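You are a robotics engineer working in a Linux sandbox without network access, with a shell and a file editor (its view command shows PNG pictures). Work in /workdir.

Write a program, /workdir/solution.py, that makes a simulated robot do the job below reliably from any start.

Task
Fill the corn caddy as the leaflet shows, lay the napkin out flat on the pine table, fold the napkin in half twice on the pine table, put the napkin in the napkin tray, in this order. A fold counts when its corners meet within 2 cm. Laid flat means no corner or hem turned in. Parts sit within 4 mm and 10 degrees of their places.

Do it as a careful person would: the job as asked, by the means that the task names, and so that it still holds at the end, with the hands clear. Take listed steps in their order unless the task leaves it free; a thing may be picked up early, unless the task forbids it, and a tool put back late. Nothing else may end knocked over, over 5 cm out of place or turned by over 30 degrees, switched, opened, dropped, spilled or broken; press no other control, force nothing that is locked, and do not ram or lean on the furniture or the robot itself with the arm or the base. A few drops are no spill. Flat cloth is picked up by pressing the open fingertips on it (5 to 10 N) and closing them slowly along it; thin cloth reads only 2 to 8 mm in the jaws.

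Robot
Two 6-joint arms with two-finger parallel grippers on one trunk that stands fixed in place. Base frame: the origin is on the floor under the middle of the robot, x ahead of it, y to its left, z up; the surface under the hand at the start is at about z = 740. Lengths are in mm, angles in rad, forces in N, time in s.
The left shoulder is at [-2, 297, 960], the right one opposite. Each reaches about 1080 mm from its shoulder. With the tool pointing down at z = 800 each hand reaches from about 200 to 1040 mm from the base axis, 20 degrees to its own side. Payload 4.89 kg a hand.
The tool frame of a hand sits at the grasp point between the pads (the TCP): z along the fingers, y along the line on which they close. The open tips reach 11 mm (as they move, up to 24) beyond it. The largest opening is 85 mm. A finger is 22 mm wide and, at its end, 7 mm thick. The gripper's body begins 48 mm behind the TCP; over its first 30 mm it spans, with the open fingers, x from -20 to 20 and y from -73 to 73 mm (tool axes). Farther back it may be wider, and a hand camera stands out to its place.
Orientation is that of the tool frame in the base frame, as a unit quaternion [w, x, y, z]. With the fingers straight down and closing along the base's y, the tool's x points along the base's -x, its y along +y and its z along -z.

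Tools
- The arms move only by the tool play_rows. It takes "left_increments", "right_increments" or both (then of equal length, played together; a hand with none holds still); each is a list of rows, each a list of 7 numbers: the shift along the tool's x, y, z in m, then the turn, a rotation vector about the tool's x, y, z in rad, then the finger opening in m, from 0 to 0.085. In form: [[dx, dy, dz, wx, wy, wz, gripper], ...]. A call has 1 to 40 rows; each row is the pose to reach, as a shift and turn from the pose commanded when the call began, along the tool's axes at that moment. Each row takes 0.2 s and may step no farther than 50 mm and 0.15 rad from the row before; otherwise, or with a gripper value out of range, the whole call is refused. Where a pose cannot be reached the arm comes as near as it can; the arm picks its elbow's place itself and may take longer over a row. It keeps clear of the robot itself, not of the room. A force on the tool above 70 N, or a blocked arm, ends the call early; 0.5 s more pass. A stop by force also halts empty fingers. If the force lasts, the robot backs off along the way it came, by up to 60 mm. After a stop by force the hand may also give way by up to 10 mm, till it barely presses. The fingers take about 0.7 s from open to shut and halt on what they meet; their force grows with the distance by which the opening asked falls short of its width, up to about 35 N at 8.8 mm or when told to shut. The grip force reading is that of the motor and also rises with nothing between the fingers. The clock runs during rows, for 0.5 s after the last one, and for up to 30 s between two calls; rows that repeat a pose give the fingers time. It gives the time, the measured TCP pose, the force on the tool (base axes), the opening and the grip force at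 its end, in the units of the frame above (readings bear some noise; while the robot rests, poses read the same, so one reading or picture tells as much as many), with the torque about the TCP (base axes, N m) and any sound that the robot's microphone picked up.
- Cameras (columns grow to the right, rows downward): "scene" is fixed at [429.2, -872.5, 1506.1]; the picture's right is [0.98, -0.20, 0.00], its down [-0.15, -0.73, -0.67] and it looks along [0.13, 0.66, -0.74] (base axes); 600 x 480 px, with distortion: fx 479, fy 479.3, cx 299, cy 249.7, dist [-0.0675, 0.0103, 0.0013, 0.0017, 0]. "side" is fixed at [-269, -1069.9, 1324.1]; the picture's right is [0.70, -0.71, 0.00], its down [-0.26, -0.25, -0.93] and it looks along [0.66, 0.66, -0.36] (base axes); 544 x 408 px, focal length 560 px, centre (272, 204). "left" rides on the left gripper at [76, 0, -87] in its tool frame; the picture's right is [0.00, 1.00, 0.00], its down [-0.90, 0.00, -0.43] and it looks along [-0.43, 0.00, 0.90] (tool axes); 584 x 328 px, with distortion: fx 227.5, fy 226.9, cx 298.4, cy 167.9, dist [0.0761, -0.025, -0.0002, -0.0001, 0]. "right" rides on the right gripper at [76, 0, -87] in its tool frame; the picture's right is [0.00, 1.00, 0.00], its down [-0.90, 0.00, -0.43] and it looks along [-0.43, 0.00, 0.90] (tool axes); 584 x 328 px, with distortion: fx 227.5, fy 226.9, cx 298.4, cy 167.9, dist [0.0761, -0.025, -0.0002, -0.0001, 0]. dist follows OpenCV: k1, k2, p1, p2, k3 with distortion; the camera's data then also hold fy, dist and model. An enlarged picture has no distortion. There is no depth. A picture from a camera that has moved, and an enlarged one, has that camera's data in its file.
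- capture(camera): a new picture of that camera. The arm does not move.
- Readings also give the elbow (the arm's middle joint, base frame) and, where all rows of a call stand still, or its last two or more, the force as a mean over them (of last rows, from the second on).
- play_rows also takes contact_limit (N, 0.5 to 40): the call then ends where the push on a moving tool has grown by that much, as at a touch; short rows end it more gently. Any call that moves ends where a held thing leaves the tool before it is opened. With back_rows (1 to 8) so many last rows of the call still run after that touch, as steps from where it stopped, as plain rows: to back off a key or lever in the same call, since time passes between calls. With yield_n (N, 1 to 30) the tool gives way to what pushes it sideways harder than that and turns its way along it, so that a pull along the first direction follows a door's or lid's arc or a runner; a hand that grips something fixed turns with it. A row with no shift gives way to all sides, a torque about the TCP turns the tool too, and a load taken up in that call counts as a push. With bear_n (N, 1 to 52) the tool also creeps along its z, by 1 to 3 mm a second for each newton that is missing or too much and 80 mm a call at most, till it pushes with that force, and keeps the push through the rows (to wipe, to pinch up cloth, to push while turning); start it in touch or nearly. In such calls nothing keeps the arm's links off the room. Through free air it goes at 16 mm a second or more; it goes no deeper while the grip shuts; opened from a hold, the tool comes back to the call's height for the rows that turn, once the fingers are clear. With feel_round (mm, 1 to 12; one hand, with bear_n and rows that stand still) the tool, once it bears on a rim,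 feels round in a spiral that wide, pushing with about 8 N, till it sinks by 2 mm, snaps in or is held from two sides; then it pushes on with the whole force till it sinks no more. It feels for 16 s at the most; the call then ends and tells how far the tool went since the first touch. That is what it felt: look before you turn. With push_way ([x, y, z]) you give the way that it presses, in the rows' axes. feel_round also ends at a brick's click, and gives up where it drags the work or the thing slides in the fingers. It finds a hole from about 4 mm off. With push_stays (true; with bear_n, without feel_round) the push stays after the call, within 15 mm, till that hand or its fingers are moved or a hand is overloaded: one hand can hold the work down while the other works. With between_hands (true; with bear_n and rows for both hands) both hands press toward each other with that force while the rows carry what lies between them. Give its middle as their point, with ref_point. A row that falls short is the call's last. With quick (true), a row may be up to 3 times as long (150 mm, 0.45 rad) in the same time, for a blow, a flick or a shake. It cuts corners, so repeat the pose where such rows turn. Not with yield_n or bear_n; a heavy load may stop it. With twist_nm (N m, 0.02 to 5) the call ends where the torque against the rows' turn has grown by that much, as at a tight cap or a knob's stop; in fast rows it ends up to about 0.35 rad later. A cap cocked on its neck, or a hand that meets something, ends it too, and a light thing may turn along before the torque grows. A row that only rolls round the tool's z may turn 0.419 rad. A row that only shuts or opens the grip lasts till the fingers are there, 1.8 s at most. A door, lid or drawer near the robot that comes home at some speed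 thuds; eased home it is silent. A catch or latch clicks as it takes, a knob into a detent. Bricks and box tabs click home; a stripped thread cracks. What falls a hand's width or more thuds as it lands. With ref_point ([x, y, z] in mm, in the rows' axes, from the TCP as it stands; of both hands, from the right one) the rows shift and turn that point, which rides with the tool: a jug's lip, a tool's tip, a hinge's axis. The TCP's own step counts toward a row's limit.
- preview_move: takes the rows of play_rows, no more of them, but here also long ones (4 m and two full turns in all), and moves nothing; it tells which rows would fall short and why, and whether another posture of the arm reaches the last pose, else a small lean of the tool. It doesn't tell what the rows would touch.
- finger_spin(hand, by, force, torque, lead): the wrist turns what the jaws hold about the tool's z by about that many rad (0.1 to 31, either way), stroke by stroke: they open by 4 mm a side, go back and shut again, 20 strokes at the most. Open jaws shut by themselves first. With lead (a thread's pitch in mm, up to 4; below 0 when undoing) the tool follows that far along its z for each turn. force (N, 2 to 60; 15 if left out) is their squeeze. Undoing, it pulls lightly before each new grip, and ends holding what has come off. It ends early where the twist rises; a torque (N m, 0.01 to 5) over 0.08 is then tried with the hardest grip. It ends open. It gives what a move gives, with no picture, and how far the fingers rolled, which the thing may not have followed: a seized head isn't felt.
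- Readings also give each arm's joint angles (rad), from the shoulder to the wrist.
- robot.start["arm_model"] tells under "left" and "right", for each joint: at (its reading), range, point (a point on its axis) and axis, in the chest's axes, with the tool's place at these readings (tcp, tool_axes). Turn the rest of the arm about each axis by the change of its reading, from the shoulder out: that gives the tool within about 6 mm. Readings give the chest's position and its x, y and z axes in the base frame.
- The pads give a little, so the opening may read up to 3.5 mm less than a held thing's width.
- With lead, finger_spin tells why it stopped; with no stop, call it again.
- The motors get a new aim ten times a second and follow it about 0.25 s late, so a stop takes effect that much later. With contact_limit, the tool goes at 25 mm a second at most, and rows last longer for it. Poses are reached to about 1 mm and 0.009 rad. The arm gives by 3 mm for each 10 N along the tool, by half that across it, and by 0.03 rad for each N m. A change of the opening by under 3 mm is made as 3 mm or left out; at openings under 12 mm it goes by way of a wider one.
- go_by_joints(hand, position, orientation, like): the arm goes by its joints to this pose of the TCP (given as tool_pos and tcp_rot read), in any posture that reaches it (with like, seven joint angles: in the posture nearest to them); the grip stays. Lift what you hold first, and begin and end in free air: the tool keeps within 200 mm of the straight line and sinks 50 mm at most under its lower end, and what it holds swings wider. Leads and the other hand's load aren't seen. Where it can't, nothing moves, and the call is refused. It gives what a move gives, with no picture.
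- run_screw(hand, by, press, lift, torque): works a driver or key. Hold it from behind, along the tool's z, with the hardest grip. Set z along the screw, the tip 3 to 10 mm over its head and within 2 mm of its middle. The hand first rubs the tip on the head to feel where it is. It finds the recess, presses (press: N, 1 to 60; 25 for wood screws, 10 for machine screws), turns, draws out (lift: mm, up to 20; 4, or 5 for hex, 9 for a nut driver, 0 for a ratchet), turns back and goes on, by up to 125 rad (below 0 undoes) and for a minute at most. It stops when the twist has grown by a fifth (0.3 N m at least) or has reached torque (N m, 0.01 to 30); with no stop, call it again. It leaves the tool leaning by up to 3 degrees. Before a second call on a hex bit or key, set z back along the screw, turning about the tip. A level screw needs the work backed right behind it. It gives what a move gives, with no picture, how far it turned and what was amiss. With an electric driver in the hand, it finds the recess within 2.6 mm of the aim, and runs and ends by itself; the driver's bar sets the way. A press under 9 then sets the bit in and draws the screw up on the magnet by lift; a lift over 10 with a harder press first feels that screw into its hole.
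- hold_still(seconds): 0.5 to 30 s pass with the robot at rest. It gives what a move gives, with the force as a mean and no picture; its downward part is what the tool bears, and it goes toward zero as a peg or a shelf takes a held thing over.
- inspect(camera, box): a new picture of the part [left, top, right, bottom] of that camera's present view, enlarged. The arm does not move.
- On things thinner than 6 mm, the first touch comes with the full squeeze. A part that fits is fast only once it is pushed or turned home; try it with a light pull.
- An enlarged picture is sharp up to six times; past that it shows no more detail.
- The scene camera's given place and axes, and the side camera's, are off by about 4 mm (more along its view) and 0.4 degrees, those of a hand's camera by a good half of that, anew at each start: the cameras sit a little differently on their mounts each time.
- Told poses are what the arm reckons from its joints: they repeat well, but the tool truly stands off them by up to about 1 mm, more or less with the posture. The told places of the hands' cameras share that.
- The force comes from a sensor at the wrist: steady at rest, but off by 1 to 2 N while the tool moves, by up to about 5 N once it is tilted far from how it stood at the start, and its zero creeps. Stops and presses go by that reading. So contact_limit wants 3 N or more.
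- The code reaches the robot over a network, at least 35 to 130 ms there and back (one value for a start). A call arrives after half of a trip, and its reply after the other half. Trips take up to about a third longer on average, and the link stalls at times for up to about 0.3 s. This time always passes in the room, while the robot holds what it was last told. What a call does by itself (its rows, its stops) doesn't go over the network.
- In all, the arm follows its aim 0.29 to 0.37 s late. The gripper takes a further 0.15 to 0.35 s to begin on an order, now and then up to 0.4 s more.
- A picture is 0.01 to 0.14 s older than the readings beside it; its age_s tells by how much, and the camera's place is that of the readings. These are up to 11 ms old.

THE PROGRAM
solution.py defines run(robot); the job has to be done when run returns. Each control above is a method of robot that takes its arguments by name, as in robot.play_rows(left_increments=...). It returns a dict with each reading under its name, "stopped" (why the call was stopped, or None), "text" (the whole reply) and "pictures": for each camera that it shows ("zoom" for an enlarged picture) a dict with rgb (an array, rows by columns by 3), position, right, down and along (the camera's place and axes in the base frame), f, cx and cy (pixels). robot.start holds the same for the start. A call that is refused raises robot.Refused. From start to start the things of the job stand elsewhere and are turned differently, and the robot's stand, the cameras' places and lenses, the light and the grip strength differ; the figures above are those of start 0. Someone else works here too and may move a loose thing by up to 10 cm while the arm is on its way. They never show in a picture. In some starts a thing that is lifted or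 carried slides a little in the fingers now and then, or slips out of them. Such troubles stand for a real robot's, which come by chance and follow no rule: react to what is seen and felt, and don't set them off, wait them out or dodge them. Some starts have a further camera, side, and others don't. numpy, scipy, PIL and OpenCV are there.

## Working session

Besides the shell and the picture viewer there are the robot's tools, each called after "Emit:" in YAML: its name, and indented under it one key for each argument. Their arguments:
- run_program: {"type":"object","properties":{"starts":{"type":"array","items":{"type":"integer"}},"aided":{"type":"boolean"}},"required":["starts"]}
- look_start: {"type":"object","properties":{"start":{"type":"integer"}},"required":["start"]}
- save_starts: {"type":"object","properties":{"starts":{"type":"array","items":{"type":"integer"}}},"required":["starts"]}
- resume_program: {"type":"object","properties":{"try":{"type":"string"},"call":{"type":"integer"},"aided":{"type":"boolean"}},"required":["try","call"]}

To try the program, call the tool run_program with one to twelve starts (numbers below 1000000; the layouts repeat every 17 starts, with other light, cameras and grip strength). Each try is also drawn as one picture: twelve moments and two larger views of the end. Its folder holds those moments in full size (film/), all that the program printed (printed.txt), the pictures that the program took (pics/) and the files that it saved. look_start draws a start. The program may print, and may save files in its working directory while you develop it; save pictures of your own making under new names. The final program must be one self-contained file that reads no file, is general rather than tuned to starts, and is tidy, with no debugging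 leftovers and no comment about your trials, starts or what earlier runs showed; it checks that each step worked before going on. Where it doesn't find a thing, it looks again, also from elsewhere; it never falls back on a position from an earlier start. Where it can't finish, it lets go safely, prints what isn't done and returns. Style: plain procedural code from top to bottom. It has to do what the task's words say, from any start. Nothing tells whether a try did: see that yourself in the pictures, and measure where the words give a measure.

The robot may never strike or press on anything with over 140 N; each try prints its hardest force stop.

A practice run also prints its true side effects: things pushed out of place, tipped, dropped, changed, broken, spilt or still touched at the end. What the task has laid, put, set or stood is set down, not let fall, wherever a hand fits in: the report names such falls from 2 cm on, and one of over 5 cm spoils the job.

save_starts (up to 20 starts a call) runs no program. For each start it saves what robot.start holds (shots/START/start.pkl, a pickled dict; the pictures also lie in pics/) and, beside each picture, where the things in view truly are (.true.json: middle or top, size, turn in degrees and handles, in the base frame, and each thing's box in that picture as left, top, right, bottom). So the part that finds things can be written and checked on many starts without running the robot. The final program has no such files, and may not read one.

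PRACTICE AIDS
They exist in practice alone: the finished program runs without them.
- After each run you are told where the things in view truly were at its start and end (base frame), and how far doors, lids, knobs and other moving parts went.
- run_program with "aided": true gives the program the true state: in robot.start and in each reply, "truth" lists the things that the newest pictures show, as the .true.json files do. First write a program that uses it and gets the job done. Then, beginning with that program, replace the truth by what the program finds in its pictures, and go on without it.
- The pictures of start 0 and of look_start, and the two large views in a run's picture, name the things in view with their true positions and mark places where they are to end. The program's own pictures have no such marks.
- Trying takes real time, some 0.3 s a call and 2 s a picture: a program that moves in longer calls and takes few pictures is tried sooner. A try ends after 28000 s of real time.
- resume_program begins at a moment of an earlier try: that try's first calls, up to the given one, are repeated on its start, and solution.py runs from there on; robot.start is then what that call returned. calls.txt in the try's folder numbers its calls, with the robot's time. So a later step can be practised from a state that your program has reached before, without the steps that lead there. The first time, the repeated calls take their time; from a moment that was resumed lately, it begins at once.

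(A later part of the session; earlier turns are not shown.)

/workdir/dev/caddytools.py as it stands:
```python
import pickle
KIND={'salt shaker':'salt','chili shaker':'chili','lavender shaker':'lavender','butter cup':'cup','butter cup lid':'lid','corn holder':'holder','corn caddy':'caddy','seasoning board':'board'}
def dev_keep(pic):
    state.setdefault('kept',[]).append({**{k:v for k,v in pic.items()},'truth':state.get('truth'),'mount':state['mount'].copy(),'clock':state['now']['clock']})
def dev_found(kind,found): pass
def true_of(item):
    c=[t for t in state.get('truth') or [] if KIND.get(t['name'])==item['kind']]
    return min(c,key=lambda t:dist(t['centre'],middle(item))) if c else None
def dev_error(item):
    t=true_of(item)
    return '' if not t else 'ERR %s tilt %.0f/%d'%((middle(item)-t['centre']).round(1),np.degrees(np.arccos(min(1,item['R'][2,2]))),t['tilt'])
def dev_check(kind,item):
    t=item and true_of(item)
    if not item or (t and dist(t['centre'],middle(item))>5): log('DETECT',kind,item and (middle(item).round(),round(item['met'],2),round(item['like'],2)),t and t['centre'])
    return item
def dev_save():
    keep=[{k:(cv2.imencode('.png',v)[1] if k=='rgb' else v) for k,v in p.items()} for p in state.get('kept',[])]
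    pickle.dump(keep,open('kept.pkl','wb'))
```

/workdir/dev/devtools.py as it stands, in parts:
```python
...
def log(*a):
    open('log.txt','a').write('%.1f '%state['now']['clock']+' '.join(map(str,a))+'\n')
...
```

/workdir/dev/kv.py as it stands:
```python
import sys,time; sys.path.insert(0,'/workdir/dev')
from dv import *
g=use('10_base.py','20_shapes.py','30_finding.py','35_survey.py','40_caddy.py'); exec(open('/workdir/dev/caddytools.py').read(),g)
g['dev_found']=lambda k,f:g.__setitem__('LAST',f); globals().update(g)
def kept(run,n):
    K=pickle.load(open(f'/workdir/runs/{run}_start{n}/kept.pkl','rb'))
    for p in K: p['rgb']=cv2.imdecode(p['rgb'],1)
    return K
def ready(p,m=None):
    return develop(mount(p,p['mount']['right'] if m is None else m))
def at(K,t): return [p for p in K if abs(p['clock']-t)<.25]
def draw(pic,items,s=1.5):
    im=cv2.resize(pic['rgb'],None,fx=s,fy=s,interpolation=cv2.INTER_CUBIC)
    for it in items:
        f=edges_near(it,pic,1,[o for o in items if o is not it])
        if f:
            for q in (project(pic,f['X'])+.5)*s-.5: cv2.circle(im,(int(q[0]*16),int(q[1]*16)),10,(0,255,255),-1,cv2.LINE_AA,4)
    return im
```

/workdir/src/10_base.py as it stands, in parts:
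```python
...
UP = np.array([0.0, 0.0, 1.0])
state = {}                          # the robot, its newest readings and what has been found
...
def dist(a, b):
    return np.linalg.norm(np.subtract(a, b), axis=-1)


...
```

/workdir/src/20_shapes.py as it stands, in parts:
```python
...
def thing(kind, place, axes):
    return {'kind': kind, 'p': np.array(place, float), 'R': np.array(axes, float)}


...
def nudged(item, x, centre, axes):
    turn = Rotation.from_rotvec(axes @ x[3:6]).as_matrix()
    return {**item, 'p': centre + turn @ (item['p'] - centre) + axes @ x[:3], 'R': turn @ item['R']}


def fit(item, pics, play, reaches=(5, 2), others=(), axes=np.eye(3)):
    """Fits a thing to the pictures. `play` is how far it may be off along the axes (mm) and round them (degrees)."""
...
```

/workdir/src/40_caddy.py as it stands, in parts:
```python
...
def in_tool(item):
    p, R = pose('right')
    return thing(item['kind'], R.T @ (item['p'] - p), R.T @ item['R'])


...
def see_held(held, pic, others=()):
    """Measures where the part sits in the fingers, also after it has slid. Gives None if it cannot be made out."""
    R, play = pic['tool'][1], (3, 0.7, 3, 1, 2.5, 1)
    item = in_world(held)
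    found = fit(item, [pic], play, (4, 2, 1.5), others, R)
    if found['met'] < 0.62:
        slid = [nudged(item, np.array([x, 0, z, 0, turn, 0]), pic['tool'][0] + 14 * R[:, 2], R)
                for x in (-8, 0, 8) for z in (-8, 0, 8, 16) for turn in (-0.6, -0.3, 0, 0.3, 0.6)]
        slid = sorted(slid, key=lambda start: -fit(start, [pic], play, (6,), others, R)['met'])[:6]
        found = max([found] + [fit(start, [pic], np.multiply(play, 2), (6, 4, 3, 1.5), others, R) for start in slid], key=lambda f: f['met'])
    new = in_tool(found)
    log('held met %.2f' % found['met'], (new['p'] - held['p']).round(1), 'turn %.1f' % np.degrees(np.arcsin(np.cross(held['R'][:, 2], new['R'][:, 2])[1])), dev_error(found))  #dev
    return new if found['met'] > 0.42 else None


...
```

```bash
cd /workdir && ./build.sh src/10_base.py src/20_shapes.py src/30_finding.py src/35_survey.py src/40_caddy.py dev/devtools.py dev/caddytools.py dev/c2.py && sed -i "s/log('calib', .*/log('calib', error[:3].round(1), np.degrees(error[3:]).round(2), np.round([(v['met'], dist(v['p'], caddy['p'])) for v in views], 2).ravel())  #dev/" src/35_survey.py && ./build.sh src/10_base.py src/20_shapes.py src/30_finding.py src/35_survey.py src/40_caddy.py dev/devtools.py dev/caddytools.py dev/c2.py && cat > dev/names.py <<'E'
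import ast,sys,builtins
t=ast.parse(open(sys.argv[1] if len(sys.argv)>1 else '/workdir/solution.py').read())
top={}
for n in t.body:
    names=[n.name] if isinstance(n,ast.FunctionDef) else [a.asname or a.name.split('.')[0] for a in n.names] if isinstance(n,(ast.Import,ast.ImportFrom)) else [x.id for x in ast.walk(n) if isinstance(x,ast.Name) and isinstance(x.ctx,ast.Store)]
    for k in names:
        if k in top: print('twice',k)
        top[k]=n
used=set()
for n in t.body:
    loc={x.id for x in ast.walk(n) if isinstance(x,ast.Name) and isinstance(x.ctx,ast.Store)}|{a.arg for x in ast.walk(n) if isinstance(x,ast.arguments) for a in x.args+x.kwonlyargs+[q for q in(x.vararg,x.kwarg) if q]}|{x.name for x in ast.walk(n) if isinstance(x,(ast.FunctionDef,ast.ExceptHandler)) and x is not n}
    for x in ast.walk(n):
        if isinstance(x,ast.Name) and isinstance(x.ctx,ast.Load):
            if x.id not in loc: used.add(x.id)
            if x.id not in loc and x.id not in top and not hasattr(builtins,x.id): print('undefined',x.id,x.lineno)
        if isinstance(n,ast.FunctionDef) and isinstance(x,ast.Call) and isinstance(x.func,ast.Name) and x.func.id in loc and isinstance(top.get(x.func.id),ast.FunctionDef): print('shadowed call',x.func.id,x.lineno)
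print('unused',[k for k in top if k not in used and k!='run'])
E
python3 dev/names.py; cat > dev/t4.py <<'E'
exec(open('/workdir/dev/kv.py').read())
g['log']=print
K=kept('022',0)
def hand(p): g['pose']=lambda h:p['tool']; state['truth']=p['truth']
for i in (61,64,79,82):
    p=ready(K[i]); hand(p); tp,R=p['tool']
    t=min([t for t in p['truth'] if t['name']=='corn holder'],key=lambda t:dist(t['centre'],tp))
    it=thing('holder',np.array(t['centre'])-33.5*UP,np.eye(3))
    for x in ([0,0,0,0,0,0],[6,0,6,0,0,0],[0,0,0,0,.35,0],[-4,0,5,0,-.2,0]):
        t0=time.time(); see_held(in_tool(nudged(it,np.array(x,float),tp+14*R[:,2],R)),p)
E
python3 dev/t4.py | cut -c1-110
```

```text
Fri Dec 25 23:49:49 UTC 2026
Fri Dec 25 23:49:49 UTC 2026
undefined box_of 1187
undefined flat_sheet 1187
unused ['optimize', 'TIP', 'left_of', 'on_plane', 'json', 'os', 'startno', 'info', 'dev_view']
held met 0.85 [ 1.   1.1 -0.7] turn 0.7 ERR [ 0.8  0.8 -0.3] tilt 1/1
held met 0.85 [-4.9  1.1 -6.9] turn 0.8 ERR [ 0.8  0.9 -0.3] tilt 1/1
held met 0.69 [-5.9  1.2  5.1] turn -12.9 ERR [ 0.9  2.9 -0.2] tilt 7/1
held met 0.86 [ 12.8   1.1 -10. ] turn 12.6 ERR [ 0.8  0.9 -0.3] tilt 1/1
held met 0.87 [0.2 0.8 0.3] turn -1.9 ERR [ 1.   1.  -0.6] tilt 2/3
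held met 0.88 [-6.   0.8 -5.4] turn -2.4 ERR [ 1.   0.9 -0.6] tilt 2/3
held met 0.88 [-9.7  0.7 11. ] turn -22.1 ERR [ 1.   1.1 -0.6] tilt 2/3
held met 0.75 [ 8.9  0.8 -6.4] turn 5.2 ERR [ 1.  -0.1 -0.5] tilt 6/3
held met 0.83 [ 0.8  1.  -1.5] turn 0.6 ERR [0.8 1.3 0.4] tilt 1/0
held met 0.84 [-5.1  1.  -7.6] turn 0.7 ERR [0.8 1.3 0.4] tilt 1/0
held met 0.84 [-10.3   1.    8.6] turn -19.1 ERR [0.8 1.4 0.4] tilt 1/0
held met 0.84 [ 13.    1.  -10.9] turn 12.6 ERR [0.8 1.4 0.4] tilt 1/0
held met 0.86 [0.3 0.4 0.4] turn -2.4 ERR [ 0.6  1.3 -0.7] tilt 2/5
held met 0.86 [-6.4  0.3 -4.9] turn -3.7 ERR [ 0.6  1.  -0.7] tilt 4/5
held met 0.86 [-10.7   0.3  11.6] turn -23.5 ERR [ 0.6  1.1 -0.7] tilt 4/5
held met 0.86 [11.2  0.3 -8.4] turn 8.3 ERR [ 0.6  1.1 -0.7] tilt 3/5
```

```bash
cd /workdir && python3 - <<'E'
s=open('/workdir/src/40_caddy.py').read()
s=s.replace("""    new = in_tool(found)
""","""    if dist(found['p'], item['p']) > 3:
        found = fit(found, [pic], np.multiply(play, 3), (4, 3, 2, 1.5), others, R)
    new = in_tool(found)
""")
open('/workdir/src/40_caddy.py','w').write(s)
E
./build.sh src/10_base.py src/20_shapes.py src/30_finding.py src/35_survey.py src/40_caddy.py dev/devtools.py dev/caddytools.py dev/c2.py; python3 dev/t4.py | cut -c1-110 | sed -n '3p;8p'
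```

```text
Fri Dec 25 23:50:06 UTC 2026
held met 0.86 [-9.6  1.1  9.3] turn -19.0 ERR [ 0.8  0.9 -0.3] tilt 1/1
held met 0.88 [11.   0.8 -8.7] turn 8.9 ERR [ 1.   0.9 -0.6] tilt 3/3
```

Emit:
run_program:
  starts: [1,5,7,9,10,11,13,14,15,16,17,21]
  aided: true

```text
start 1: the program ran to its end; ended at 367 s after 264 calls; force stops 0; side effects: none; picture: runs/023_start1/film.png
truly, at the start (base frame, mm): corn caddy middle [504.0, -323.0, 756.0], turned -90.0 degrees; salt shaker middle [671.0, -564.0, 757.0], turned 8.0 degrees; chili shaker middle [660.0, -464.0, 757.0], turned 171.0 degrees; lavender shaker middle [765.0, -459.0, 772.0], turned 2.0 degrees; butter cup middle [634.0, -326.0, 772.0], turned -105.0 degrees; butter cup lid middle [827.0, -289.0, 752.0], turned 101.0 degrees; corn holder middle [737.0, -273.0, 761.0], turned -146.0 degrees; corn holder middle [754.0, -222.0, 749.0], turned 2.0 degrees; napkin middle [686.0, 20.0, 762.0], its own corners [[660.0, -83.0, 741.0], [605.0, 23.0, 742.0], [780.0, 108.0, 741.0], [678.0, 28.0, 777.0]], 21% lying open; pine table top [798.0, -190.0, 740.0], turned 90.0 degrees; napkin tray top [548.0, 330.0, 746.0], turned -98.0 degrees; seasoning board middle [672.0, -307.0, 758.0], turned -90.0 degrees; napkin tray middle [548.0, 330.0, 755.0], turned -98.0 degrees
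truly, at the end (base frame, mm): corn caddy middle [504.0, -323.0, 756.0], turned -90.0 degrees; salt shaker middle [535.0, -254.0, 778.0], turned -99.0 degrees; chili shaker middle [534.0, -324.0, 778.0], turned 81.0 degrees; lavender shaker middle [533.0, -393.0, 778.0], turned 3.0 degrees; butter cup middle [470.0, -323.0, 766.0], turned -104.0 degrees; butter cup lid middle [470.0, -322.0, 792.0], turned 101.0 degrees; corn holder middle [471.0, -252.0, 783.0], turned -13.0 degrees; corn holder middle [470.0, -393.0, 783.0], turned 106.0 degrees; napkin middle [686.0, 20.0, 762.0], its own corners [[660.0, -83.0, 741.0], [605.0, 23.0, 742.0], [780.0, 108.0, 741.0], [678.0, 28.0, 777.0]], 21% lying open; pine table top [798.0, -190.0, 740.0], turned 90.0 degrees; napkin tray top [548.0, 330.0, 746.0], turned -98.0 degrees; seasoning board middle [672.0, -307.0, 758.0], turned -90.0 degrees; napkin tray middle [548.0, 330.0, 755.0], turned -98.0 degrees

start 5: the program ran to its end; ended at 309 s after 214 calls; force stops 0; side effects: none; picture: runs/023_start5/film.png
truly, at the start (base frame, mm): corn caddy middle [491.0, -309.0, 756.0], turned -92.0 degrees; salt shaker middle [734.0, -144.0, 757.0], turned -178.0 degrees; chili shaker middle [680.0, -482.0, 772.0], turned -17.0 degrees; lavender shaker middle [625.0, -377.0, 784.0], turned -70.0 degrees; butter cup middle [770.0, -446.0, 768.0], turned -77.0 degrees; butter cup lid middle [657.0, -284.0, 764.0], turned -90.0 degrees; corn holder middle [817.0, -323.0, 749.0], turned -176.0 degrees; corn holder middle [732.0, -286.0, 761.0], turned 129.0 degrees; napkin middle [657.0, 58.0, 758.0], its own corners [[651.0, -37.0, 741.0], [584.0, 43.0, 741.0], [735.0, 145.0, 741.0], [741.0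, 28.0, 770.0]], 25% lying open; pine table top [798.0, -190.0, 740.0], turned 90.0 degrees; napkin tray top [577.0, 358.0, 746.0], turned -76.0 degrees; seasoning board middle [693.0, -320.0, 758.0], turned -90.0 degrees; napkin tray middle [577.0, 358.0, 755.0], turned -76.0 degrees
truly, at the end (base frame, mm): corn caddy middle [491.0, -309.0, 756.0], turned -92.0 degrees; salt shaker middle [524.0, -241.0, 778.0], turned -152.0 degrees; chili shaker middle [521.0, -311.0, 778.0], turned -16.0 degrees; lavender shaker middle [517.0, -381.0, 778.0], turned -70.0 degrees; butter cup middle [458.0, -308.0, 766.0], turned -76.0 degrees; butter cup lid middle [457.0, -308.0, 792.0], turned -94.0 degrees; corn holder middle [459.0, -238.0, 783.0], turned 64.0 degrees; corn holder middle [454.0, -377.0, 783.0], turned 47.0 degrees; napkin middle [657.0, 58.0, 758.0], its own corners [[651.0, -37.0, 741.0], [584.0, 43.0, 741.0], [735.0, 145.0, 741.0], [741.0, 28.0, 770.0]], 25% lying open; pine table top [798.0, -190.0, 740.0], turned 90.0 degrees; napkin tray top [577.0, 358.0, 746.0], turned -76.0 degrees; seasoning board middle [693.0, -320.0, 758.0], turned -90.0 degrees; napkin tray middle [577.0, 358.0, 755.0], turned -76.0 degrees

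start 7: the program ran to its end; ended at 420 s after 281 calls; force stops 0; side effects: none; picture: runs/023_start7/film.png
truly, at the start (base frame, mm): corn caddy middle [497.0, -351.0, 756.0], turned -95.0 degrees; salt shaker middle [735.0, -291.0, 784.0], turned -165.0 degrees; chili shaker middle [582.0, -479.0, 757.0], turned -91.0 degrees; lavender shaker middle [813.0, -413.0, 772.0], turned -62.0 degrees; butter cup middle [657.0, -406.0, 772.0], turned -90.0 degrees; butter cup lid middle [657.0, -334.0, 764.0], turned -90.0 degrees; corn holder middle [685.0, -537.0, 749.0], turned 82.0 degrees; corn holder middle [787.0, -295.0, 749.0], turned -23.0 degrees; napkin middle [669.0, -66.0, 761.0], its own corners [[677.0, -168.0, 741.0], [585.0, -100.0, 741.0], [731.0, 40.0, 741.0], [752.0, -67.0, 747.0]], 23% lying open; pine table top [798.0, -240.0, 740.0], turned 90.0 degrees; napkin tray top [552.0, 272.0, 746.0], turned -95.0 degrees; napkin tray middle [552.0, 272.0, 755.0], turned -95.0 degrees; seasoning board middle [693.0, -370.0, 758.0], turned -90.0 degrees
truly, at the end (base frame, mm): corn caddy middle [497.0, -351.0, 756.0], turned -95.0 degrees; salt shaker middle [535.0, -284.0, 778.0], turned -169.0 degrees; chili shaker middle [528.0, -354.0, 778.0], turned 172.0 degrees; lavender shaker middle [521.0, -423.0, 778.0], turned -62.0 degrees; butter cup middle [464.0, -348.0, 766.0], turned -90.0 degrees; butter cup lid middle [464.0, -348.0, 792.0], turned -89.0 degrees; corn holder middle [470.0, -278.0, 783.0], turned -155.0 degrees; corn holder middle [456.0, -417.0, 783.0], turned -31.0 degrees; napkin middle [669.0, -66.0, 761.0], its own corners [[677.0, -168.0, 741.0], [585.0, -100.0, 741.0], [731.0, 40.0, 741.0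], [752.0, -67.0, 747.0]], 23% lying open; pine table top [798.0, -240.0, 740.0], turned 90.0 degrees; napkin tray top [552.0, 272.0, 746.0], turned -95.0 degrees; seasoning board middle [693.0, -370.0, 758.0], turned -90.0 degrees; napkin tray middle [552.0, 272.0, 755.0], turned -95.0 degrees

start 9: the program ran to its end; ended at 347 s after 240 calls; force stops 0; side effects: none; picture: runs/023_start9/film.png
truly, at the start (base frame, mm): corn caddy middle [401.0, -364.0, 756.0], turned -86.0 degrees; salt shaker middle [693.0, -307.0, 772.0], turned -80.0 degrees; chili shaker middle [590.0, -306.0, 784.0], turned -144.0 degrees; lavender shaker middle [488.0, -328.0, 760.0], turned 98.0 degrees; butter cup middle [601.0, -531.0, 760.0], turned -110.0 degrees; butter cup lid middle [543.0, -422.0, 764.0], turned -97.0 degrees; corn holder middle [707.0, -382.0, 749.0], turned 44.0 degrees; corn holder middle [669.0, -228.0, 749.0], turned -145.0 degrees; napkin middle [551.0, 22.0, 762.0], its own corners [[541.0, -70.0, 741.0], [478.0, 12.0, 741.0], [620.0, 113.0, 741.0], [576.0, 41.0, 790.0]], 21% lying open; pine table top [698.0, -240.0, 740.0], turned 90.0 degrees; napkin tray top [477.0, 319.0, 746.0], turned -67.0 degrees; seasoning board middle [593.0, -370.0, 758.0], turned -90.0 degrees; napkin tray middle [477.0, 319.0, 755.0], turned -67.0 degrees
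truly, at the end (base frame, mm): corn caddy middle [401.0, -364.0, 756.0], turned -86.0 degrees; salt shaker middle [425.0, -291.0, 778.0], turned -80.0 degrees; chili shaker middle [431.0, -361.0, 778.0], turned -144.0 degrees; lavender shaker middle [436.0, -430.0, 778.0], turned -135.0 degrees; butter cup middle [366.0, -367.0, 766.0], turned -110.0 degrees; butter cup lid middle [367.0, -366.0, 792.0], turned -82.0 degrees; corn holder middle [361.0, -297.0, 783.0], turned -79.0 degrees; corn holder middle [371.0, -435.0, 783.0], turned 116.0 degrees; napkin middle [551.0, 22.0, 762.0], its own corners [[541.0, -70.0, 741.0], [478.0, 12.0, 741.0], [620.0, 113.0, 741.0], [576.0, 41.0, 790.0]], 21% lying open; pine table top [698.0, -240.0, 740.0], turned 90.0 degrees; napkin tray top [477.0, 319.0, 746.0], turned -67.0 degrees; seasoning board middle [593.0, -370.0, 758.0], turned -90.0 degrees; napkin tray middle [477.0, 319.0, 755.0], turned -67.0 degrees

start 10: the program ran to its end; ended at 330 s after 228 calls; force stops 0; side effects: none; picture: runs/023_start10/film.png
truly, at the start (base frame, mm): corn caddy middle [369.0, -424.0, 756.0], turned -89.0 degrees; salt shaker middle [605.0, -366.0, 784.0], turned 150.0 degrees; chili shaker middle [678.0, -463.0, 772.0], turned -117.0 degrees; lavender shaker middle [599.0, -581.0, 757.0], turned 6.0 degrees; butter cup middle [552.0, -458.0, 772.0], turned 149.0 degrees; butter cup lid middle [502.0, -385.0, 764.0], turned -84.0 degrees; corn holder middle [462.0, -602.0, 749.0], turned 146.0 degrees; corn holder middle [563.0, -562.0, 749.0], turned 127.0 degrees; napkin middle [580.0, -84.0, 763.0], its own corners [[577.0, -181.0, 741.0], [503.0, -107.0, 741.0], [643.0, 3.0, 741.0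], [589.0, -79.0, 803.0]], 22% lying open; pine table top [648.0, -290.0, 740.0], turned 90.0 degrees; napkin tray top [435.0, 234.0, 746.0], turned -71.0 degrees; seasoning board middle [542.0, -417.0, 758.0], turned -84.0 degrees; napkin tray middle [435.0, 234.0, 755.0], turned -71.0 degrees
truly, at the end (base frame, mm): corn caddy middle [369.0, -424.0, 756.0], turned -89.0 degrees; salt shaker middle [398.0, -353.0, 778.0], turned 150.0 degrees; chili shaker middle [399.0, -423.0, 778.0], turned -117.0 degrees; lavender shaker middle [401.0, -493.0, 778.0], turned -45.0 degrees; butter cup middle [336.0, -424.0, 766.0], turned 154.0 degrees; butter cup lid middle [336.0, -424.0, 792.0], turned -84.0 degrees; corn holder middle [333.0, -355.0, 783.0], turned -174.0 degrees; corn holder middle [336.0, -493.0, 783.0], turned -62.0 degrees; napkin middle [580.0, -84.0, 763.0], its own corners [[577.0, -181.0, 741.0], [503.0, -107.0, 741.0], [643.0, 3.0, 741.0], [589.0, -79.0, 803.0]], 22% lying open; pine table top [648.0, -290.0, 740.0], turned 90.0 degrees; napkin tray top [435.0, 234.0, 746.0], turned -71.0 degrees; seasoning board middle [542.0, -417.0, 758.0], turned -84.0 degrees; napkin tray middle [435.0, 234.0, 755.0], turned -71.0 degrees

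start 11: the program ran to its end; ended at 898 s after 904 calls; force stops 0; side effects: none; picture: runs/023_start11/film.png
truly, at the start (base frame, mm): corn caddy middle [318.0, -331.0, 756.0], turned -94.0 degrees; salt shaker middle [531.0, -254.0, 784.0], turned -120.0 degrees; chili shaker middle [612.0, -430.0, 757.0], turned 89.0 degrees; lavender shaker middle [621.0, -239.0, 772.0], turned -121.0 degrees; butter cup middle [464.0, -509.0, 760.0], turned 149.0 degrees; butter cup lid middle [447.0, -366.0, 764.0], turned -73.0 degrees; corn holder middle [664.0, -298.0, 749.0], turned 21.0 degrees; corn holder middle [520.0, -413.0, 761.0], turned -135.0 degrees; napkin middle [439.0, 38.0, 761.0], its own corners [[450.0, -60.0, 741.0], [362.0, 9.0, 741.0], [498.0, 124.0, 741.0], [488.0, 30.0, 796.0]], 24% lying open; pine table top [598.0, -190.0, 740.0], turned 90.0 degrees; napkin tray top [349.0, 335.0, 746.0], turned -83.0 degrees; seasoning board middle [491.0, -327.0, 758.0], turned -92.0 degrees; caddy leaflet middle [808.0, -222.0, 873.0], turned -86.0 degrees; blue t-shirt middle [588.0, -816.0, 768.0], its own corners (two of the hem, then the upper outer ends) [[525.0, -798.0, 742.0], [554.0, -885.0, 742.0], [584.0, -912.0, 741.0], [544.0, -733.0, 741.0]], the middle of its top edge [688.0, -837.0, 742.0], 20% lying open
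truly, at the end (base frame, mm): corn caddy middle [318.0, -331.0, 756.0], turned -94.0 degrees; salt shaker middle [352.0, -263.0, 778.0], turned -119.0 degrees; chili shaker middle [348.0, -333.0, 778.0], turned 81.0 degrees; lavender shaker middle [343.0, -403.0, 778.0], turned -121.0 degrees; butter cup middle [317.0, -151.0, 760.0], turned -28.0 degrees; butter cup lid middle [447.0, -366.0, 764.0], turned -73.0 degrees; corn holder middle [664.0, -298.0, 749.0], turned 21.0 degrees; corn holder middle [521.0, -412.0, 761.0], turned -135.0 degrees; napkin middle [439.0, 38.0, 761.0], its own corners [[450.0, -60.0, 741.0], [362.0, 9.0, 741.0], [498.0, 124.0, 741.0], [488.0, 30.0, 796.0]], 24% lying open; pine table top [598.0, -190.0, 740.0], turned 90.0 degrees; napkin tray top [349.0, 335.0, 746.0], turned -83.0 degrees; seasoning board middle [491.0, -327.0, 758.0], turned -92.0 degrees; napkin tray middle [349.0, 335.0, 755.0], turned -83.0 degrees

start 13: the program ran to its end; ended at 912 s after 875 calls; force stops 0; side effects: none; picture: runs/023_start13/film.png
truly, at the start (base frame, mm): corn caddy middle [356.0, -407.0, 756.0], turned -84.0 degrees; salt shaker middle [560.0, -371.0, 784.0], turned -120.0 degrees; chili shaker middle [591.0, -501.0, 784.0], turned 148.0 degrees; lavender shaker middle [504.0, -457.0, 784.0], turned 128.0 degrees; butter cup middle [673.0, -355.0, 760.0], turned 153.0 degrees; butter cup lid middle [656.0, -441.0, 752.0], turned -14.0 degrees; corn holder middle [547.0, -555.0, 749.0], turned 71.0 degrees; corn holder middle [485.0, -355.0, 761.0], turned -56.0 degrees; napkin middle [518.0, -53.0, 762.0], its own corners [[496.0, -134.0, 741.0], [435.0, -51.0, 741.0], [605.0, 16.0, 741.0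], [528.0, -65.0, 801.0]], 22% lying open; pine table top [648.0, -290.0, 740.0], turned 90.0 degrees; napkin tray top [436.0, 259.0, 746.0], turned -90.0 degrees; seasoning board middle [527.0, -409.0, 758.0], turned -91.0 degrees; napkin tray middle [436.0, 259.0, 755.0], turned -90.0 degrees
truly, at the end (base frame, mm): corn caddy middle [357.0, -407.0, 756.0], turned -84.0 degrees; salt shaker middle [380.0, -335.0, 778.0], turned -117.0 degrees; chili shaker middle [387.0, -404.0, 778.0], turned 148.0 degrees; lavender shaker middle [393.0, -473.0, 778.0], turned 128.0 degrees; butter cup middle [356.0, -587.0, 760.0], turned -31.0 degrees; butter cup lid middle [656.0, -441.0, 752.0], turned -14.0 degrees; corn holder middle [547.0, -555.0, 749.0], turned 71.0 degrees; corn holder middle [486.0, -357.0, 761.0], turned -56.0 degrees; napkin middle [518.0, -53.0, 762.0], its own corners [[496.0, -134.0, 741.0], [435.0, -51.0, 741.0], [605.0, 16.0, 741.0], [528.0, -65.0, 801.0]], 22% lying open; pine table top [648.0, -290.0, 740.0], turned 90.0 degrees; napkin tray top [436.0, 259.0, 746.0], turned -90.0 degrees; seasoning board middle [527.0, -409.0, 758.0], turned -91.0 degrees; napkin tray middle [436.0, 259.0, 755.0], turned -90.0 degrees

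start 14: the program ran to its end; ended at 341 s after 236 calls; force stops 0; side effects: none; picture: runs/023_start14/film.png
truly, at the start (base frame, mm): corn caddy middle [348.0, -305.0, 756.0], turned -85.0 degrees; salt shaker middle [538.0, -462.0, 772.0], turned -68.0 degrees; chili shaker middle [674.0, -233.0, 772.0], turned 150.0 degrees; lavender shaker middle [495.0, -272.0, 784.0], turned 7.0 degrees; butter cup middle [564.0, -353.0, 772.0], turned 122.0 degrees; butter cup lid middle [678.0, -393.0, 752.0], turned 172.0 degrees; corn holder middle [597.0, -267.0, 761.0], turned -16.0 degrees; corn holder middle [460.0, -381.0, 751.0], turned 16.0 degrees; napkin middle [558.0, 48.0, 759.0], its own corners [[532.0, -73.0, 741.0], [474.0, 31.0, 741.0], [631.0, 128.0, 741.0], [570.0, 65.0, 791.0]], 23% lying open; pine table top [648.0, -190.0, 740.0], turned 90.0 degrees; napkin tray top [388.0, 362.0, 746.0], turned -88.0 degrees; seasoning board middle [551.0, -317.0, 758.0], turned -92.0 degrees; caddy leaflet middle [868.0, -239.0, 873.0], turned -90.0 degrees; napkin tray middle [388.0, 362.0, 755.0], turned -88.0 degrees
truly, at the end (base frame, mm): corn caddy middle [348.0, -305.0, 756.0], turned -85.0 degrees; salt shaker middle [371.0, -232.0, 778.0], turned -67.0 degrees; chili shaker middle [379.0, -303.0, 778.0], turned 151.0 degrees; lavender shaker middle [384.0, -372.0, 778.0], turned 7.0 degrees; butter cup middle [314.0, -308.0, 766.0], turned 122.0 degrees; butter cup lid middle [314.0, -308.0, 792.0], turned 171.0 degrees; corn holder middle [308.0, -238.0, 783.0], turned 0.0 degrees; corn holder middle [321.0, -378.0, 783.0], turned 98.0 degrees; napkin middle [558.0, 48.0, 759.0], its own corners [[532.0, -73.0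, 741.0], [474.0, 31.0, 741.0], [631.0, 128.0, 741.0], [570.0, 65.0, 791.0]], 23% lying open; pine table top [648.0, -190.0, 740.0], turned 90.0 degrees; napkin tray top [388.0, 362.0, 746.0], turned -88.0 degrees; seasoning board middle [551.0, -317.0, 758.0], turned -92.0 degrees; napkin tray middle [388.0, 362.0, 755.0], turned -88.0 degrees

start 15: the program ran to its end; ended at 384 s after 261 calls; force stops 0; side effects: none; picture: runs/023_start15/film.png
truly, at the start (base frame, mm): corn caddy middle [451.0, -371.0, 756.0], turned -96.0 degrees; salt shaker middle [750.0, -456.0, 772.0], turned 146.0 degrees; chili shaker middle [639.0, -541.0, 772.0], turned -103.0 degrees; lavender shaker middle [759.0, -283.0, 757.0], turned -85.0 degrees; butter cup middle [578.0, -447.0, 772.0], turned -101.0 degrees; butter cup lid middle [593.0, -323.0, 764.0], turned 117.0 degrees; corn holder middle [771.0, -375.0, 749.0], turned -75.0 degrees; corn holder middle [648.0, -231.0, 749.0], turned -15.0 degrees; napkin middle [618.0, -101.0, 760.0], its own corners [[594.0, -194.0, 741.0], [546.0, -98.0, 741.0], [706.0, -40.0, 741.0], [631.0, -86.0, 785.0]], 23% lying open; pine table top [748.0, -240.0, 740.0], turned 90.0 degrees; napkin tray top [529.0, 294.0, 746.0], turned -106.0 degrees; seasoning board middle [630.0, -379.0, 758.0], turned -87.0 degrees; napkin tray middle [529.0, 294.0, 755.0], turned -106.0 degrees
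truly, at the end (base frame, mm): corn caddy middle [451.0, -372.0, 756.0], turned -96.0 degrees; salt shaker middle [489.0, -305.0, 778.0], turned 146.0 degrees; chili shaker middle [481.0, -374.0, 778.0], turned -103.0 degrees; lavender shaker middle [474.0, -444.0, 778.0], turned 46.0 degrees; butter cup middle [418.0, -368.0, 766.0], turned -87.0 degrees; butter cup lid middle [419.0, -368.0, 792.0], turned 176.0 degrees; corn holder middle [410.0, -437.0, 783.0], turned 115.0 degrees; corn holder middle [425.0, -298.0, 783.0], turned 113.0 degrees; napkin middle [618.0, -101.0, 760.0], its own corners [[594.0, -194.0, 741.0], [546.0, -98.0, 741.0], [706.0, -40.0, 741.0], [631.0, -86.0, 785.0]], 23% lying open; pine table top [748.0, -240.0, 740.0], turned 90.0 degrees; napkin tray top [529.0, 294.0, 746.0], turned -106.0 degrees; seasoning board middle [630.0, -379.0, 758.0], turned -87.0 degrees; napkin tray middle [529.0, 294.0, 755.0], turned -106.0 degrees

start 16: the program ran to its end; ended at 375 s after 270 calls; force stops 0; side effects: none; picture: runs/023_start16/film.png
truly, at the start (base frame, mm): corn caddy middle [394.0, -413.0, 756.0], turned -86.0 degrees; salt shaker middle [685.0, -452.0, 772.0], turned -47.0 degrees; chili shaker middle [535.0, -577.0, 772.0], turned -37.0 degrees; lavender shaker middle [566.0, -461.0, 784.0], turned 82.0 degrees; butter cup middle [720.0, -371.0, 760.0], turned 39.0 degrees; butter cup lid middle [535.0, -362.0, 764.0], turned 133.0 degrees; corn holder middle [627.0, -307.0, 761.0], turned -101.0 degrees; corn holder middle [610.0, -452.0, 761.0], turned -175.0 degrees; napkin middle [498.0, -70.0, 762.0], its own corners [[470.0, -162.0, 741.0], [439.0, -85.0, 741.0], [588.0, -22.0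, 742.0], [530.0, -66.0, 787.0]], 22% lying open; pine table top [698.0, -290.0, 740.0], turned 90.0 degrees; napkin tray top [442.0, 249.0, 746.0], turned -85.0 degrees; seasoning board middle [593.0, -417.0, 758.0], turned -92.0 degrees; napkin tray middle [442.0, 249.0, 755.0], turned -85.0 degrees
truly, at the end (base frame, mm): corn caddy middle [394.0, -414.0, 756.0], turned -86.0 degrees; salt shaker middle [420.0, -342.0, 778.0], turned -46.0 degrees; chili shaker middle [424.0, -412.0, 778.0], turned -37.0 degrees; lavender shaker middle [429.0, -481.0, 778.0], turned 81.0 degrees; butter cup middle [361.0, -416.0, 766.0], turned 39.0 degrees; butter cup lid middle [360.0, -416.0, 792.0], turned 134.0 degrees; corn holder middle [366.0, -485.0, 783.0], turned -169.0 degrees; corn holder middle [356.0, -346.0, 783.0], turned -13.0 degrees; napkin middle [498.0, -70.0, 762.0], its own corners [[470.0, -162.0, 741.0], [439.0, -85.0, 741.0], [588.0, -22.0, 742.0], [530.0, -66.0, 787.0]], 22% lying open; pine table top [698.0, -290.0, 740.0], turned 90.0 degrees; napkin tray top [442.0, 249.0, 746.0], turned -85.0 degrees; seasoning board middle [593.0, -417.0, 758.0], turned -92.0 degrees; napkin tray middle [442.0, 249.0, 755.0], turned -85.0 degrees

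start 17: the program ran to its end; ended at 301 s after 223 calls; force stops 0; side effects: none; picture: runs/023_start17/film.png
truly, at the start (base frame, mm): corn caddy middle [457.0, -395.0, 756.0], turned -80.0 degrees; salt shaker middle [637.0, -401.0, 784.0], turned -165.0 degrees; chili shaker middle [744.0, -370.0, 772.0], turned 136.0 degrees; lavender shaker middle [703.0, -433.0, 784.0], turned -21.0 degrees; butter cup middle [595.0, -543.0, 760.0], turned -45.0 degrees; butter cup lid middle [684.0, -265.0, 764.0], turned 136.0 degrees; corn holder middle [783.0, -440.0, 749.0], turned 35.0 degrees; corn holder middle [624.0, -292.0, 761.0], turned 129.0 degrees; napkin middle [598.0, -34.0, 761.0], its own corners [[598.0, -129.0, 741.0], [509.0, -52.0, 741.0], [674.0, 65.0, 742.0], [656.0, -24.0, 777.0]], 22% lying open; pine table top [748.0, -240.0, 740.0], turned 90.0 degrees; napkin tray top [516.0, 308.0, 746.0], turned -96.0 degrees; seasoning board middle [643.0, -370.0, 758.0], turned -90.0 degrees; napkin tray middle [516.0, 308.0, 755.0], turned -96.0 degrees
truly, at the end (base frame, mm): corn caddy middle [456.0, -394.0, 756.0], turned -80.0 degrees; salt shaker middle [473.0, -320.0, 778.0], turned -165.0 degrees; chili shaker middle [485.0, -389.0, 778.0], turned 136.0 degrees; lavender shaker middle [498.0, -457.0, 778.0], turned -21.0 degrees; butter cup middle [423.0, -401.0, 766.0], turned -45.0 degrees; butter cup lid middle [423.0, -400.0, 792.0], turned 132.0 degrees; corn holder middle [411.0, -332.0, 783.0], turned 176.0 degrees; corn holder middle [435.0, -469.0, 783.0], turned -171.0 degrees; napkin middle [598.0, -34.0, 761.0], its own corners [[598.0, -129.0, 741.0], [509.0, -52.0, 741.0], [674.0, 65.0, 742.0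], [656.0, -24.0, 777.0]], 22% lying open; pine table top [748.0, -240.0, 740.0], turned 90.0 degrees; napkin tray top [516.0, 308.0, 746.0], turned -96.0 degrees; seasoning board middle [643.0, -370.0, 758.0], turned -90.0 degrees; napkin tray middle [516.0, 308.0, 755.0], turned -96.0 degrees

start 21: the program ran to its end; ended at 328 s after 236 calls; force stops 0; side effects: none; picture: runs/023_start21/film.png
truly, at the start (base frame, mm): corn caddy middle [504.0, -331.0, 756.0], turned -90.0 degrees; salt shaker middle [663.0, -150.0, 757.0], turned -175.0 degrees; chili shaker middle [664.0, -356.0, 784.0], turned -95.0 degrees; lavender shaker middle [742.0, -467.0, 772.0], turned -14.0 degrees; butter cup middle [806.0, -223.0, 760.0], turned -61.0 degrees; butter cup lid middle [625.0, -291.0, 764.0], turned 87.0 degrees; corn holder middle [610.0, -435.0, 749.0], turned 7.0 degrees; corn holder middle [698.0, -266.0, 761.0], turned -178.0 degrees; napkin middle [591.0, 30.0, 760.0], its own corners [[593.0, -66.0, 741.0], [513.0, 19.0, 741.0], [682.0, 114.0, 741.0], [598.0, 34.0, 788.0]], 23% lying open; pine table top [798.0, -190.0, 740.0], turned 90.0 degrees; napkin tray top [568.0, 337.0, 746.0], turned -80.0 degrees; seasoning board middle [693.0, -320.0, 758.0], turned -90.0 degrees; napkin tray middle [568.0, 337.0, 755.0], turned -80.0 degrees; sachet middle [588.0, -820.0, 751.0], turned -90.0 degrees; blue t-shirt middle [788.0, -816.0, 768.0], its own corners (two of the hem, then the upper outer ends) [[725.0, -798.0, 742.0], [754.0, -885.0, 742.0], [784.0, -912.0, 741.0], [744.0, -733.0, 741.0]], the middle of its top edge [888.0, -837.0, 742.0], 20% lying open
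truly, at the end (base frame, mm): corn caddy middle [504.0, -331.0, 756.0], turned -90.0 degrees; salt shaker middle [535.0, -261.0, 778.0], turned 131.0 degrees; chili shaker middle [534.0, -332.0, 778.0], turned -93.0 degrees; lavender shaker middle [534.0, -401.0, 778.0], turned -14.0 degrees; butter cup middle [471.0, -331.0, 766.0], turned -60.0 degrees; butter cup lid middle [470.0, -331.0, 792.0], turned 87.0 degrees; corn holder middle [469.0, -401.0, 783.0], turned 30.0 degrees; corn holder middle [471.0, -261.0, 783.0], turned -11.0 degrees; napkin middle [591.0, 30.0, 760.0], its own corners [[593.0, -66.0, 741.0], [513.0, 19.0, 741.0], [682.0, 114.0, 741.0], [598.0, 34.0, 788.0]], 23% lying open; pine table top [798.0, -190.0, 740.0], turned 90.0 degrees; napkin tray top [568.0, 337.0, 746.0], turned -80.0 degrees; seasoning board middle [693.0, -320.0, 758.0], turned -90.0 degrees; napkin tray middle [568.0, 337.0, 755.0], turned -80.0 degrees
```

```bash
cd /workdir; for n in 11 13; do echo == $n; grep -A14 -m1 'grip cup' runs/023_start$n/log.txt | cut -c1-130; done; grep -h RESULT runs/023_*/log.txt | cut -c1-80 | awk '{print $1,$3,$NF}' | tr '\n' ';'; echo; grep -H 'DETECT\|BLOCKED\|left the tool\|examine [a-z]* None\|passed its\|blocked' runs/023_*/log.txt | cut -c10-130 | grep -v 'start11\|start13' | head -40
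```

```text
== 11
166.8 grip cup ('seat', np.float64(0.0), 0, 64)
174.7 shut 49.6 35.5 short 0.1
178.3 caddy met 0.74 [-0.2 -0.4  0.1]
178.3 held met 0.81 [ 0.8 -0.9 -0. ] turn 0.9 ERR [-0.6 -0.6 -0.2] tilt 1/0
179.6 held met 0.79 [0.2 0.  0.1] turn 0.1 ERR [-1.1 -1.4  0.7] tilt 0/1
179.6 caddy met 0.76 [0.1 0.2 0.1]
181.8 seat 3 yaw 0 short 49.5 [-0.4, -0.1, -1.0]
183.3 caddy met 0.77 [-0.1 -0.3 -0. ]
183.3 held met 0.81 [-0.1  0.  -0.1] turn 0.0 ERR [-0.7 -0.9  0.6] tilt 0/1
184.5 held met 0.79 [0.2 0.1 0.2] turn 0.2 ERR [-0.5 -0.9 -0.2] tilt 0/1
184.5 caddy met 0.76 [0.1 0.2 0.1]
186.5 seat 3 yaw 0 short 52.1 [-0.5, -0.2, -1.3]
188.0 caddy met 0.75 [-0.3 -0.1 -0.2]
188.0 held met 0.81 [0.  0.1 0.2] turn 0.1 ERR [-1.  -0.6  0.5] tilt 0/1
189.3 held met 0.80 [ 0.4 -0.1 -0.3] turn 0.2 ERR [-0.7 -0.6  0. ] tilt 0/1
== 13
122.2 grip cup ('seat', np.float64(0.0), 0, 64)
129.7 shut 48.6 40.7 short -0.3
134.0 caddy met 0.77 [-0.1 -1.1 -0.1]
134.0 held met 0.78 [ 0.4 -0.7 -0.6] turn 0.8 ERR [-1.2 -1.  -0. ] tilt 1/1
135.7 held met 0.78 [ 0.4 -0.   0.2] turn 0.4 ERR [-0.9 -0.3  0.5] tilt 0/1
135.7 caddy met 0.76 [0.1 0.5 0.1]
137.9 seat 3 yaw 0 short 23.5 [0.4, -0.4, -0.1]
139.4 caddy met 0.76 [-0.1 -0.2  0. ]
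139.4 held met 0.77 [ 0.3 -0.1  0.1] turn -0.0 ERR [-1.  -0.4  0.1] tilt 0/1
141.0 held met 0.75 [-0.1  0.1  0. ] turn 0.4 ERR [-1.3 -0.2  0.2] tilt 0/1
141.0 caddy met 0.76 [0.2 0.1 0.2]
143.2 seat 3 yaw 0 short 20.4 [0.4, 0.0, -0.1]
144.7 caddy met 0.77 [-0.3 -0.6 -0.2]
144.7 held met 0.80 [ 0.5 -0.3  0.1] turn 0.2 ERR [-1.3 -0.7  0.4] tilt 0/1
146.3 held met 0.73 [-0.5  0.4  0.1] turn 0.4 ERR [-0.7 -0.8  0.8] tilt 0/1
364.3 True 697;327.2 True 628;895.8 False 2477;909.9 False 2438;338.2 True 685;380.7 False 751;371.6 True 738;298.3 True 577;325.1 True 652;305.8 True 586;416.5 True 795;344.0 True 674;
start14/log.txt:81.0 examine chili None
start16/log.txt:43.8 stopped play_rows stopped in row 4 (right hand): the held thing left the tool; the commanded pose is
start16/log.txt:311.9 DETECT cup (array([ 360., -414.,  771.]), np.float64(0.48), np.float64(0.73)) [361.0, -416.0, 766.0
start16/log.txt:324.2 examine cup None
start16/log.txt:343.9 examine cup None
start17/log.txt:153.0 stopped play_rows stopped in row 4 (right hand): the held thing left the tool; the commanded pose i
start7/log.txt:130.2 stopped play_rows stopped in row 5 (right hand): the held thing left the tool; the commanded pose is
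start7/log.txt:278.1 stopped play_rows stopped in row 4 (right hand): the held thing left the tool; the commanded pose is
start7/log.txt:328.5 stopped play_rows stopped in row 15 (right hand): the held thing left the tool; the commanded pose i
```

```bash
cd /workdir && python3 - <<'E'
import re,glob,numpy as np,collections
S=collections.defaultdict(list); C=collections.defaultdict(list); X=collections.defaultdict(list); K=collections.defaultdict(list); H=collections.defaultdict(list)
for f in sorted(glob.glob('runs/023_*/log.txt')):
    kind=None
    for l in open(f):
        w=l.split()
        if w[1]=='grip': kind=w[2]
        if w[1]=='seat': S[kind].append(float(w[6]))
        if w[1]=='caddy': C[kind].append(float(w[3]))
        if w[1]=='held': H[kind].append(float(w[3]))
        if w[1]=='examine' and w[3]=='met': X[w[2]].append([float(w[i]) for i in (4,5,7,9)])
        if w[1]=='check': K[w[2]].append([float(w[4]),float(w[6])])
for k in S: print(k,'short',np.round(np.sort(S[k]),1)[[0,len(S[k])//2,-3,-2,-1]],'n',len(S[k]),'caddy',np.sort(C[k])[[0,1,2,len(C[k])//2]],'held',np.sort(H[k])[[0,1,2,len(H[k])//2]],'exam min',np.min(X[k],0)[:3],'sunk',np.max(X[k],0)[3])
print({k:np.min(v,0).tolist() for k,v in K.items()})
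E
```

```text
salt short [-0.3  0.8  1.4  1.5  1.5] n 12 caddy [0.79 0.8  0.8  0.84] held [0.51 0.53 0.57 0.73] exam min [0.51 0.54 0.98] sunk 0.0
chili short [-0.3  0.4  0.8  1.   1.1] n 12 caddy [0.7  0.72 0.72 0.78] held [0.63 0.66 0.69 0.79] exam min [0.4  0.15 0.61] sunk 0.0
lavender short [-0.3  0.2  1.   1.8  2.1] n 12 caddy [0.65 0.67 0.69 0.81] held [0.63 0.65 0.73 0.79] exam min [0.5  0.43 0.13] sunk 0.0
cup short [ 0.1 28.7 54.8 55.  55.1] n 178 caddy [0.66 0.66 0.68 0.76] held [0.65 0.69 0.69 0.79] exam min [0.51 0.52 0.83] sunk 0.08
lid short [0.2 0.8 1.  1.1 1.7] n 10 caddy [0.64 0.68 0.7  0.74] held [0.8  0.81 0.81 0.85] exam min [0.62 0.7  0.88] sunk 0.0
holder short [-0.3  0.4  1.5 20.  22. ] n 23 caddy [0.61 0.63 0.65 0.76] held [0.6  0.62 0.63 0.74] exam min [0.45 0.43 0.97] sunk 0.02
{'0': [0.58, 0.99], '1': [0.56, 0.93], '2': [0.68, 0.9], '3': [0.42, 0.57], '4': [0.75, 0.77], '5': [0.48, 0.99], '6': [0.5, 0.96]}
```

```bash
cd /workdir && grep -A30 -m1 'check 0' runs/023_start16/log.txt | cut -c1-120 | head -24; grep -B6 -A1 'seat [56] .*short 2[0-9]\|seat [56] .*short 1[0-9]' runs/023_*/log.txt | cut -c10-135 | grep -v stopped; grep -h 'held.*ERR' runs/023_start1/log.txt | tail -6 | cut -c1-100; sed -n '/^def reachable/,/^def grips/p' src/40_caddy.py; cat dev/kin.py
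```

```text
304.8 check 0 met 0.72 mark 0.99
304.8 sits 0 [ 0.2 -0.4  0.8] tilt 0.3
304.8 check 1 met 0.64 mark 0.93
304.8 sits 1 [0.3 0.3 0.3] tilt 0.6
304.8 check 2 met 0.72 mark 0.95
304.8 sits 2 [ 0.2 -0.2  0.2] tilt 0.5
304.8 check 3 met 0.54 mark 0.68
304.8 sits 3 [-2.4  2.5  1.7] tilt 6.0
304.8 check 4 met 0.82 mark 0.86
304.8 sits 4 [-0.5  0.   0.5] tilt 0.5
304.8 check 5 met 0.74 mark 1.00
304.8 sits 5 [ 1.1 -0.2 -0.2] tilt 0.4
304.8 check 6 met 0.72 mark 0.98
304.8 sits 6 [0.3 2.  0.1] tilt 2.1
311.9 DETECT cup (array([ 360., -414.,  771.]), np.float64(0.48), np.float64(0.73)) [361.0, -416.0, 766.0]
324.2 examine cup None
343.9 examine cup None
363.0 examine cup met 0.51 0.52 mark 1.00 sunk 0.08 moved 6.3 ERR [-2.1  0.9 -1.9] tilt 4/0
363.0 sits 3 [ 0.8 -0.3 -2.1] tilt 4.0
367.0 examine lid met 0.79 0.84 mark 0.94 sunk 0.00 moved 0.4 ERR [-0.5  1.2  1.1] tilt 1/0
367.0 sits 4 [-0.2 -0.4  0.5] tilt 0.9
371.6 check 0 met 0.73 mark 0.99
371.6 sits 0 [ 0.3 -0.4  0.7] tilt 0.3
371.6 check 1 met 0.64 mark 0.96
start1/log.txt-332.6 held met 0.72 [ 5.2  2.1 -5.6] turn 5.7 ERR [-1.7 -4.  -0.5] tilt 6/0
start1/log.txt-334.9 caddy met 0.79 [-0.1 -0.3 -0.1]
start1/log.txt-334.9 held met 0.64 [-4.  -1.7  3.9] turn -3.5 ERR [-0.1 -0.6  0.1] tilt 4/6
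start1/log.txt-336.5 held met 0.69 [-0.4 -0.2  0.8] turn 0.0 ERR [-0.7  0.5  0.6] tilt 0/2
start1/log.txt-336.5 caddy met 0.70 [0.2 0.4 0.1]
start1/log.txt:339.3 seat 6 yaw 90 short 20.0 [-0.6, -0.8, -0.7]
start1/log.txt-340.8 caddy met 0.80 [-0.2 -0.2 -0.2]
start1/log.txt-340.8 held met 0.66 [ 0.4  0.1 -0.1] turn 0.4 ERR [-0.3 -1.2  0.3] tilt 0/2
start1/log.txt-342.3 held met 0.71 [-0.7 -0.1  0.6] turn 0.2 ERR [ 0.2 -0.   0.2] tilt 0/2
start1/log.txt-342.3 caddy met 0.69 [0.2 0.4 0.3]
start1/log.txt:344.8 seat 6 yaw 90 short 22.0 [-0.5, -0.4, 0.8]
start1/log.txt-346.3 caddy met 0.79 [-0.  -0.3 -0.2]
336.5 held met 0.69 [-0.4 -0.2  0.8] turn 0.0 ERR [-0.7  0.5  0.6] tilt 0/2
340.8 held met 0.66 [ 0.4  0.1 -0.1] turn 0.4 ERR [-0.3 -1.2  0.3] tilt 0/2
342.3 held met 0.71 [-0.7 -0.1  0.6] turn 0.2 ERR [ 0.2 -0.   0.2] tilt 0/2
346.3 held met 0.62 [-0.4 -0.   0.2] turn -0.2 ERR [-0.4 -0.   0.7] tilt 0/2
347.9 held met 0.67 [-0.2  0.3  0. ] turn 0.1 ERR [-0.8 -0.2  0.2] tilt 0/2
352.6 held met 0.73 [ 0.3  1.1 -0.2] turn -1.4 ERR [-1.2 -1.1 -0.2] tilt 2/2
def reachable(p, R):
    wrist = p - 242 * R[:, 2]
    return abs(yaw_of(R)) <= MOST_YAW and 215 < dist(wrist[:2], ARM_AXIS['right']) < 860


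def grips(item):
def arm_pose(hand, q):
    m = S['model'][hand]
    R, t, pts, axes = np.eye(3), np.zeros(3), [], []
    for i in (0, 1, 3, 4, 5, 6):
        a = np.array(m['axis'][i]); a = a / np.linalg.norm(a); p = np.array(m['point'][i])
        pts.append(R @ p + t); axes.append(R @ a)
        Ri = cv2.Rodrigues(a * (q[i] - m['at'][i]))[0]
        t = t + R @ (p - Ri @ p); R = R @ Ri
    c = S['chest']
    return R @ np.array(m['tcp']) + t + c, R @ np.array(m['tool_axes']).T, np.array(pts) + c, np.array(axes)
def solve(hand, q, p, R, n=12):
    q = np.array(q, float)
    for _ in range(n):
        pc, Rc, pts, axes = arm_pose(hand, q)
        e = np.r_[(p - pc) / 300, cv2.Rodrigues(R @ Rc.T)[0].ravel()]
        if np.abs(e).max() < 2e-3: return q, True
        J = np.vstack([np.cross(axes, pc - pts).T / 300, axes.T])
        dq = J.T @ np.linalg.solve(J @ J.T + 1e-4 * np.eye(6), e)
        q[[0, 1, 3, 4, 5, 6]] += dq * min(1, 0.4 / np.abs(dq).max())
    return q, False
def follow(hand, q, way):
    p0, R0, _, _ = arm_pose(hand, q); out=[]
    for p, R in way:
        p=np.array(p,float)
        w = Rot.from_matrix(R0.T @ R).as_rotvec(); n = max(1, int(np.linalg.norm(w) / .15), int(np.linalg.norm(p - p0) / 50)); ok=True; mx=0
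        for i in range(1, n + 1):
            q2, o = solve(hand, q, p0 + (p - p0) * i / n, R0 @ Rot.from_rotvec(w * i / n).as_matrix()); ok&=o; mx=max(mx,np.abs(q2-q).max()); q=q2
        out.append((q.copy(),ok,mx)); p0,R0=p,R
    return out
```

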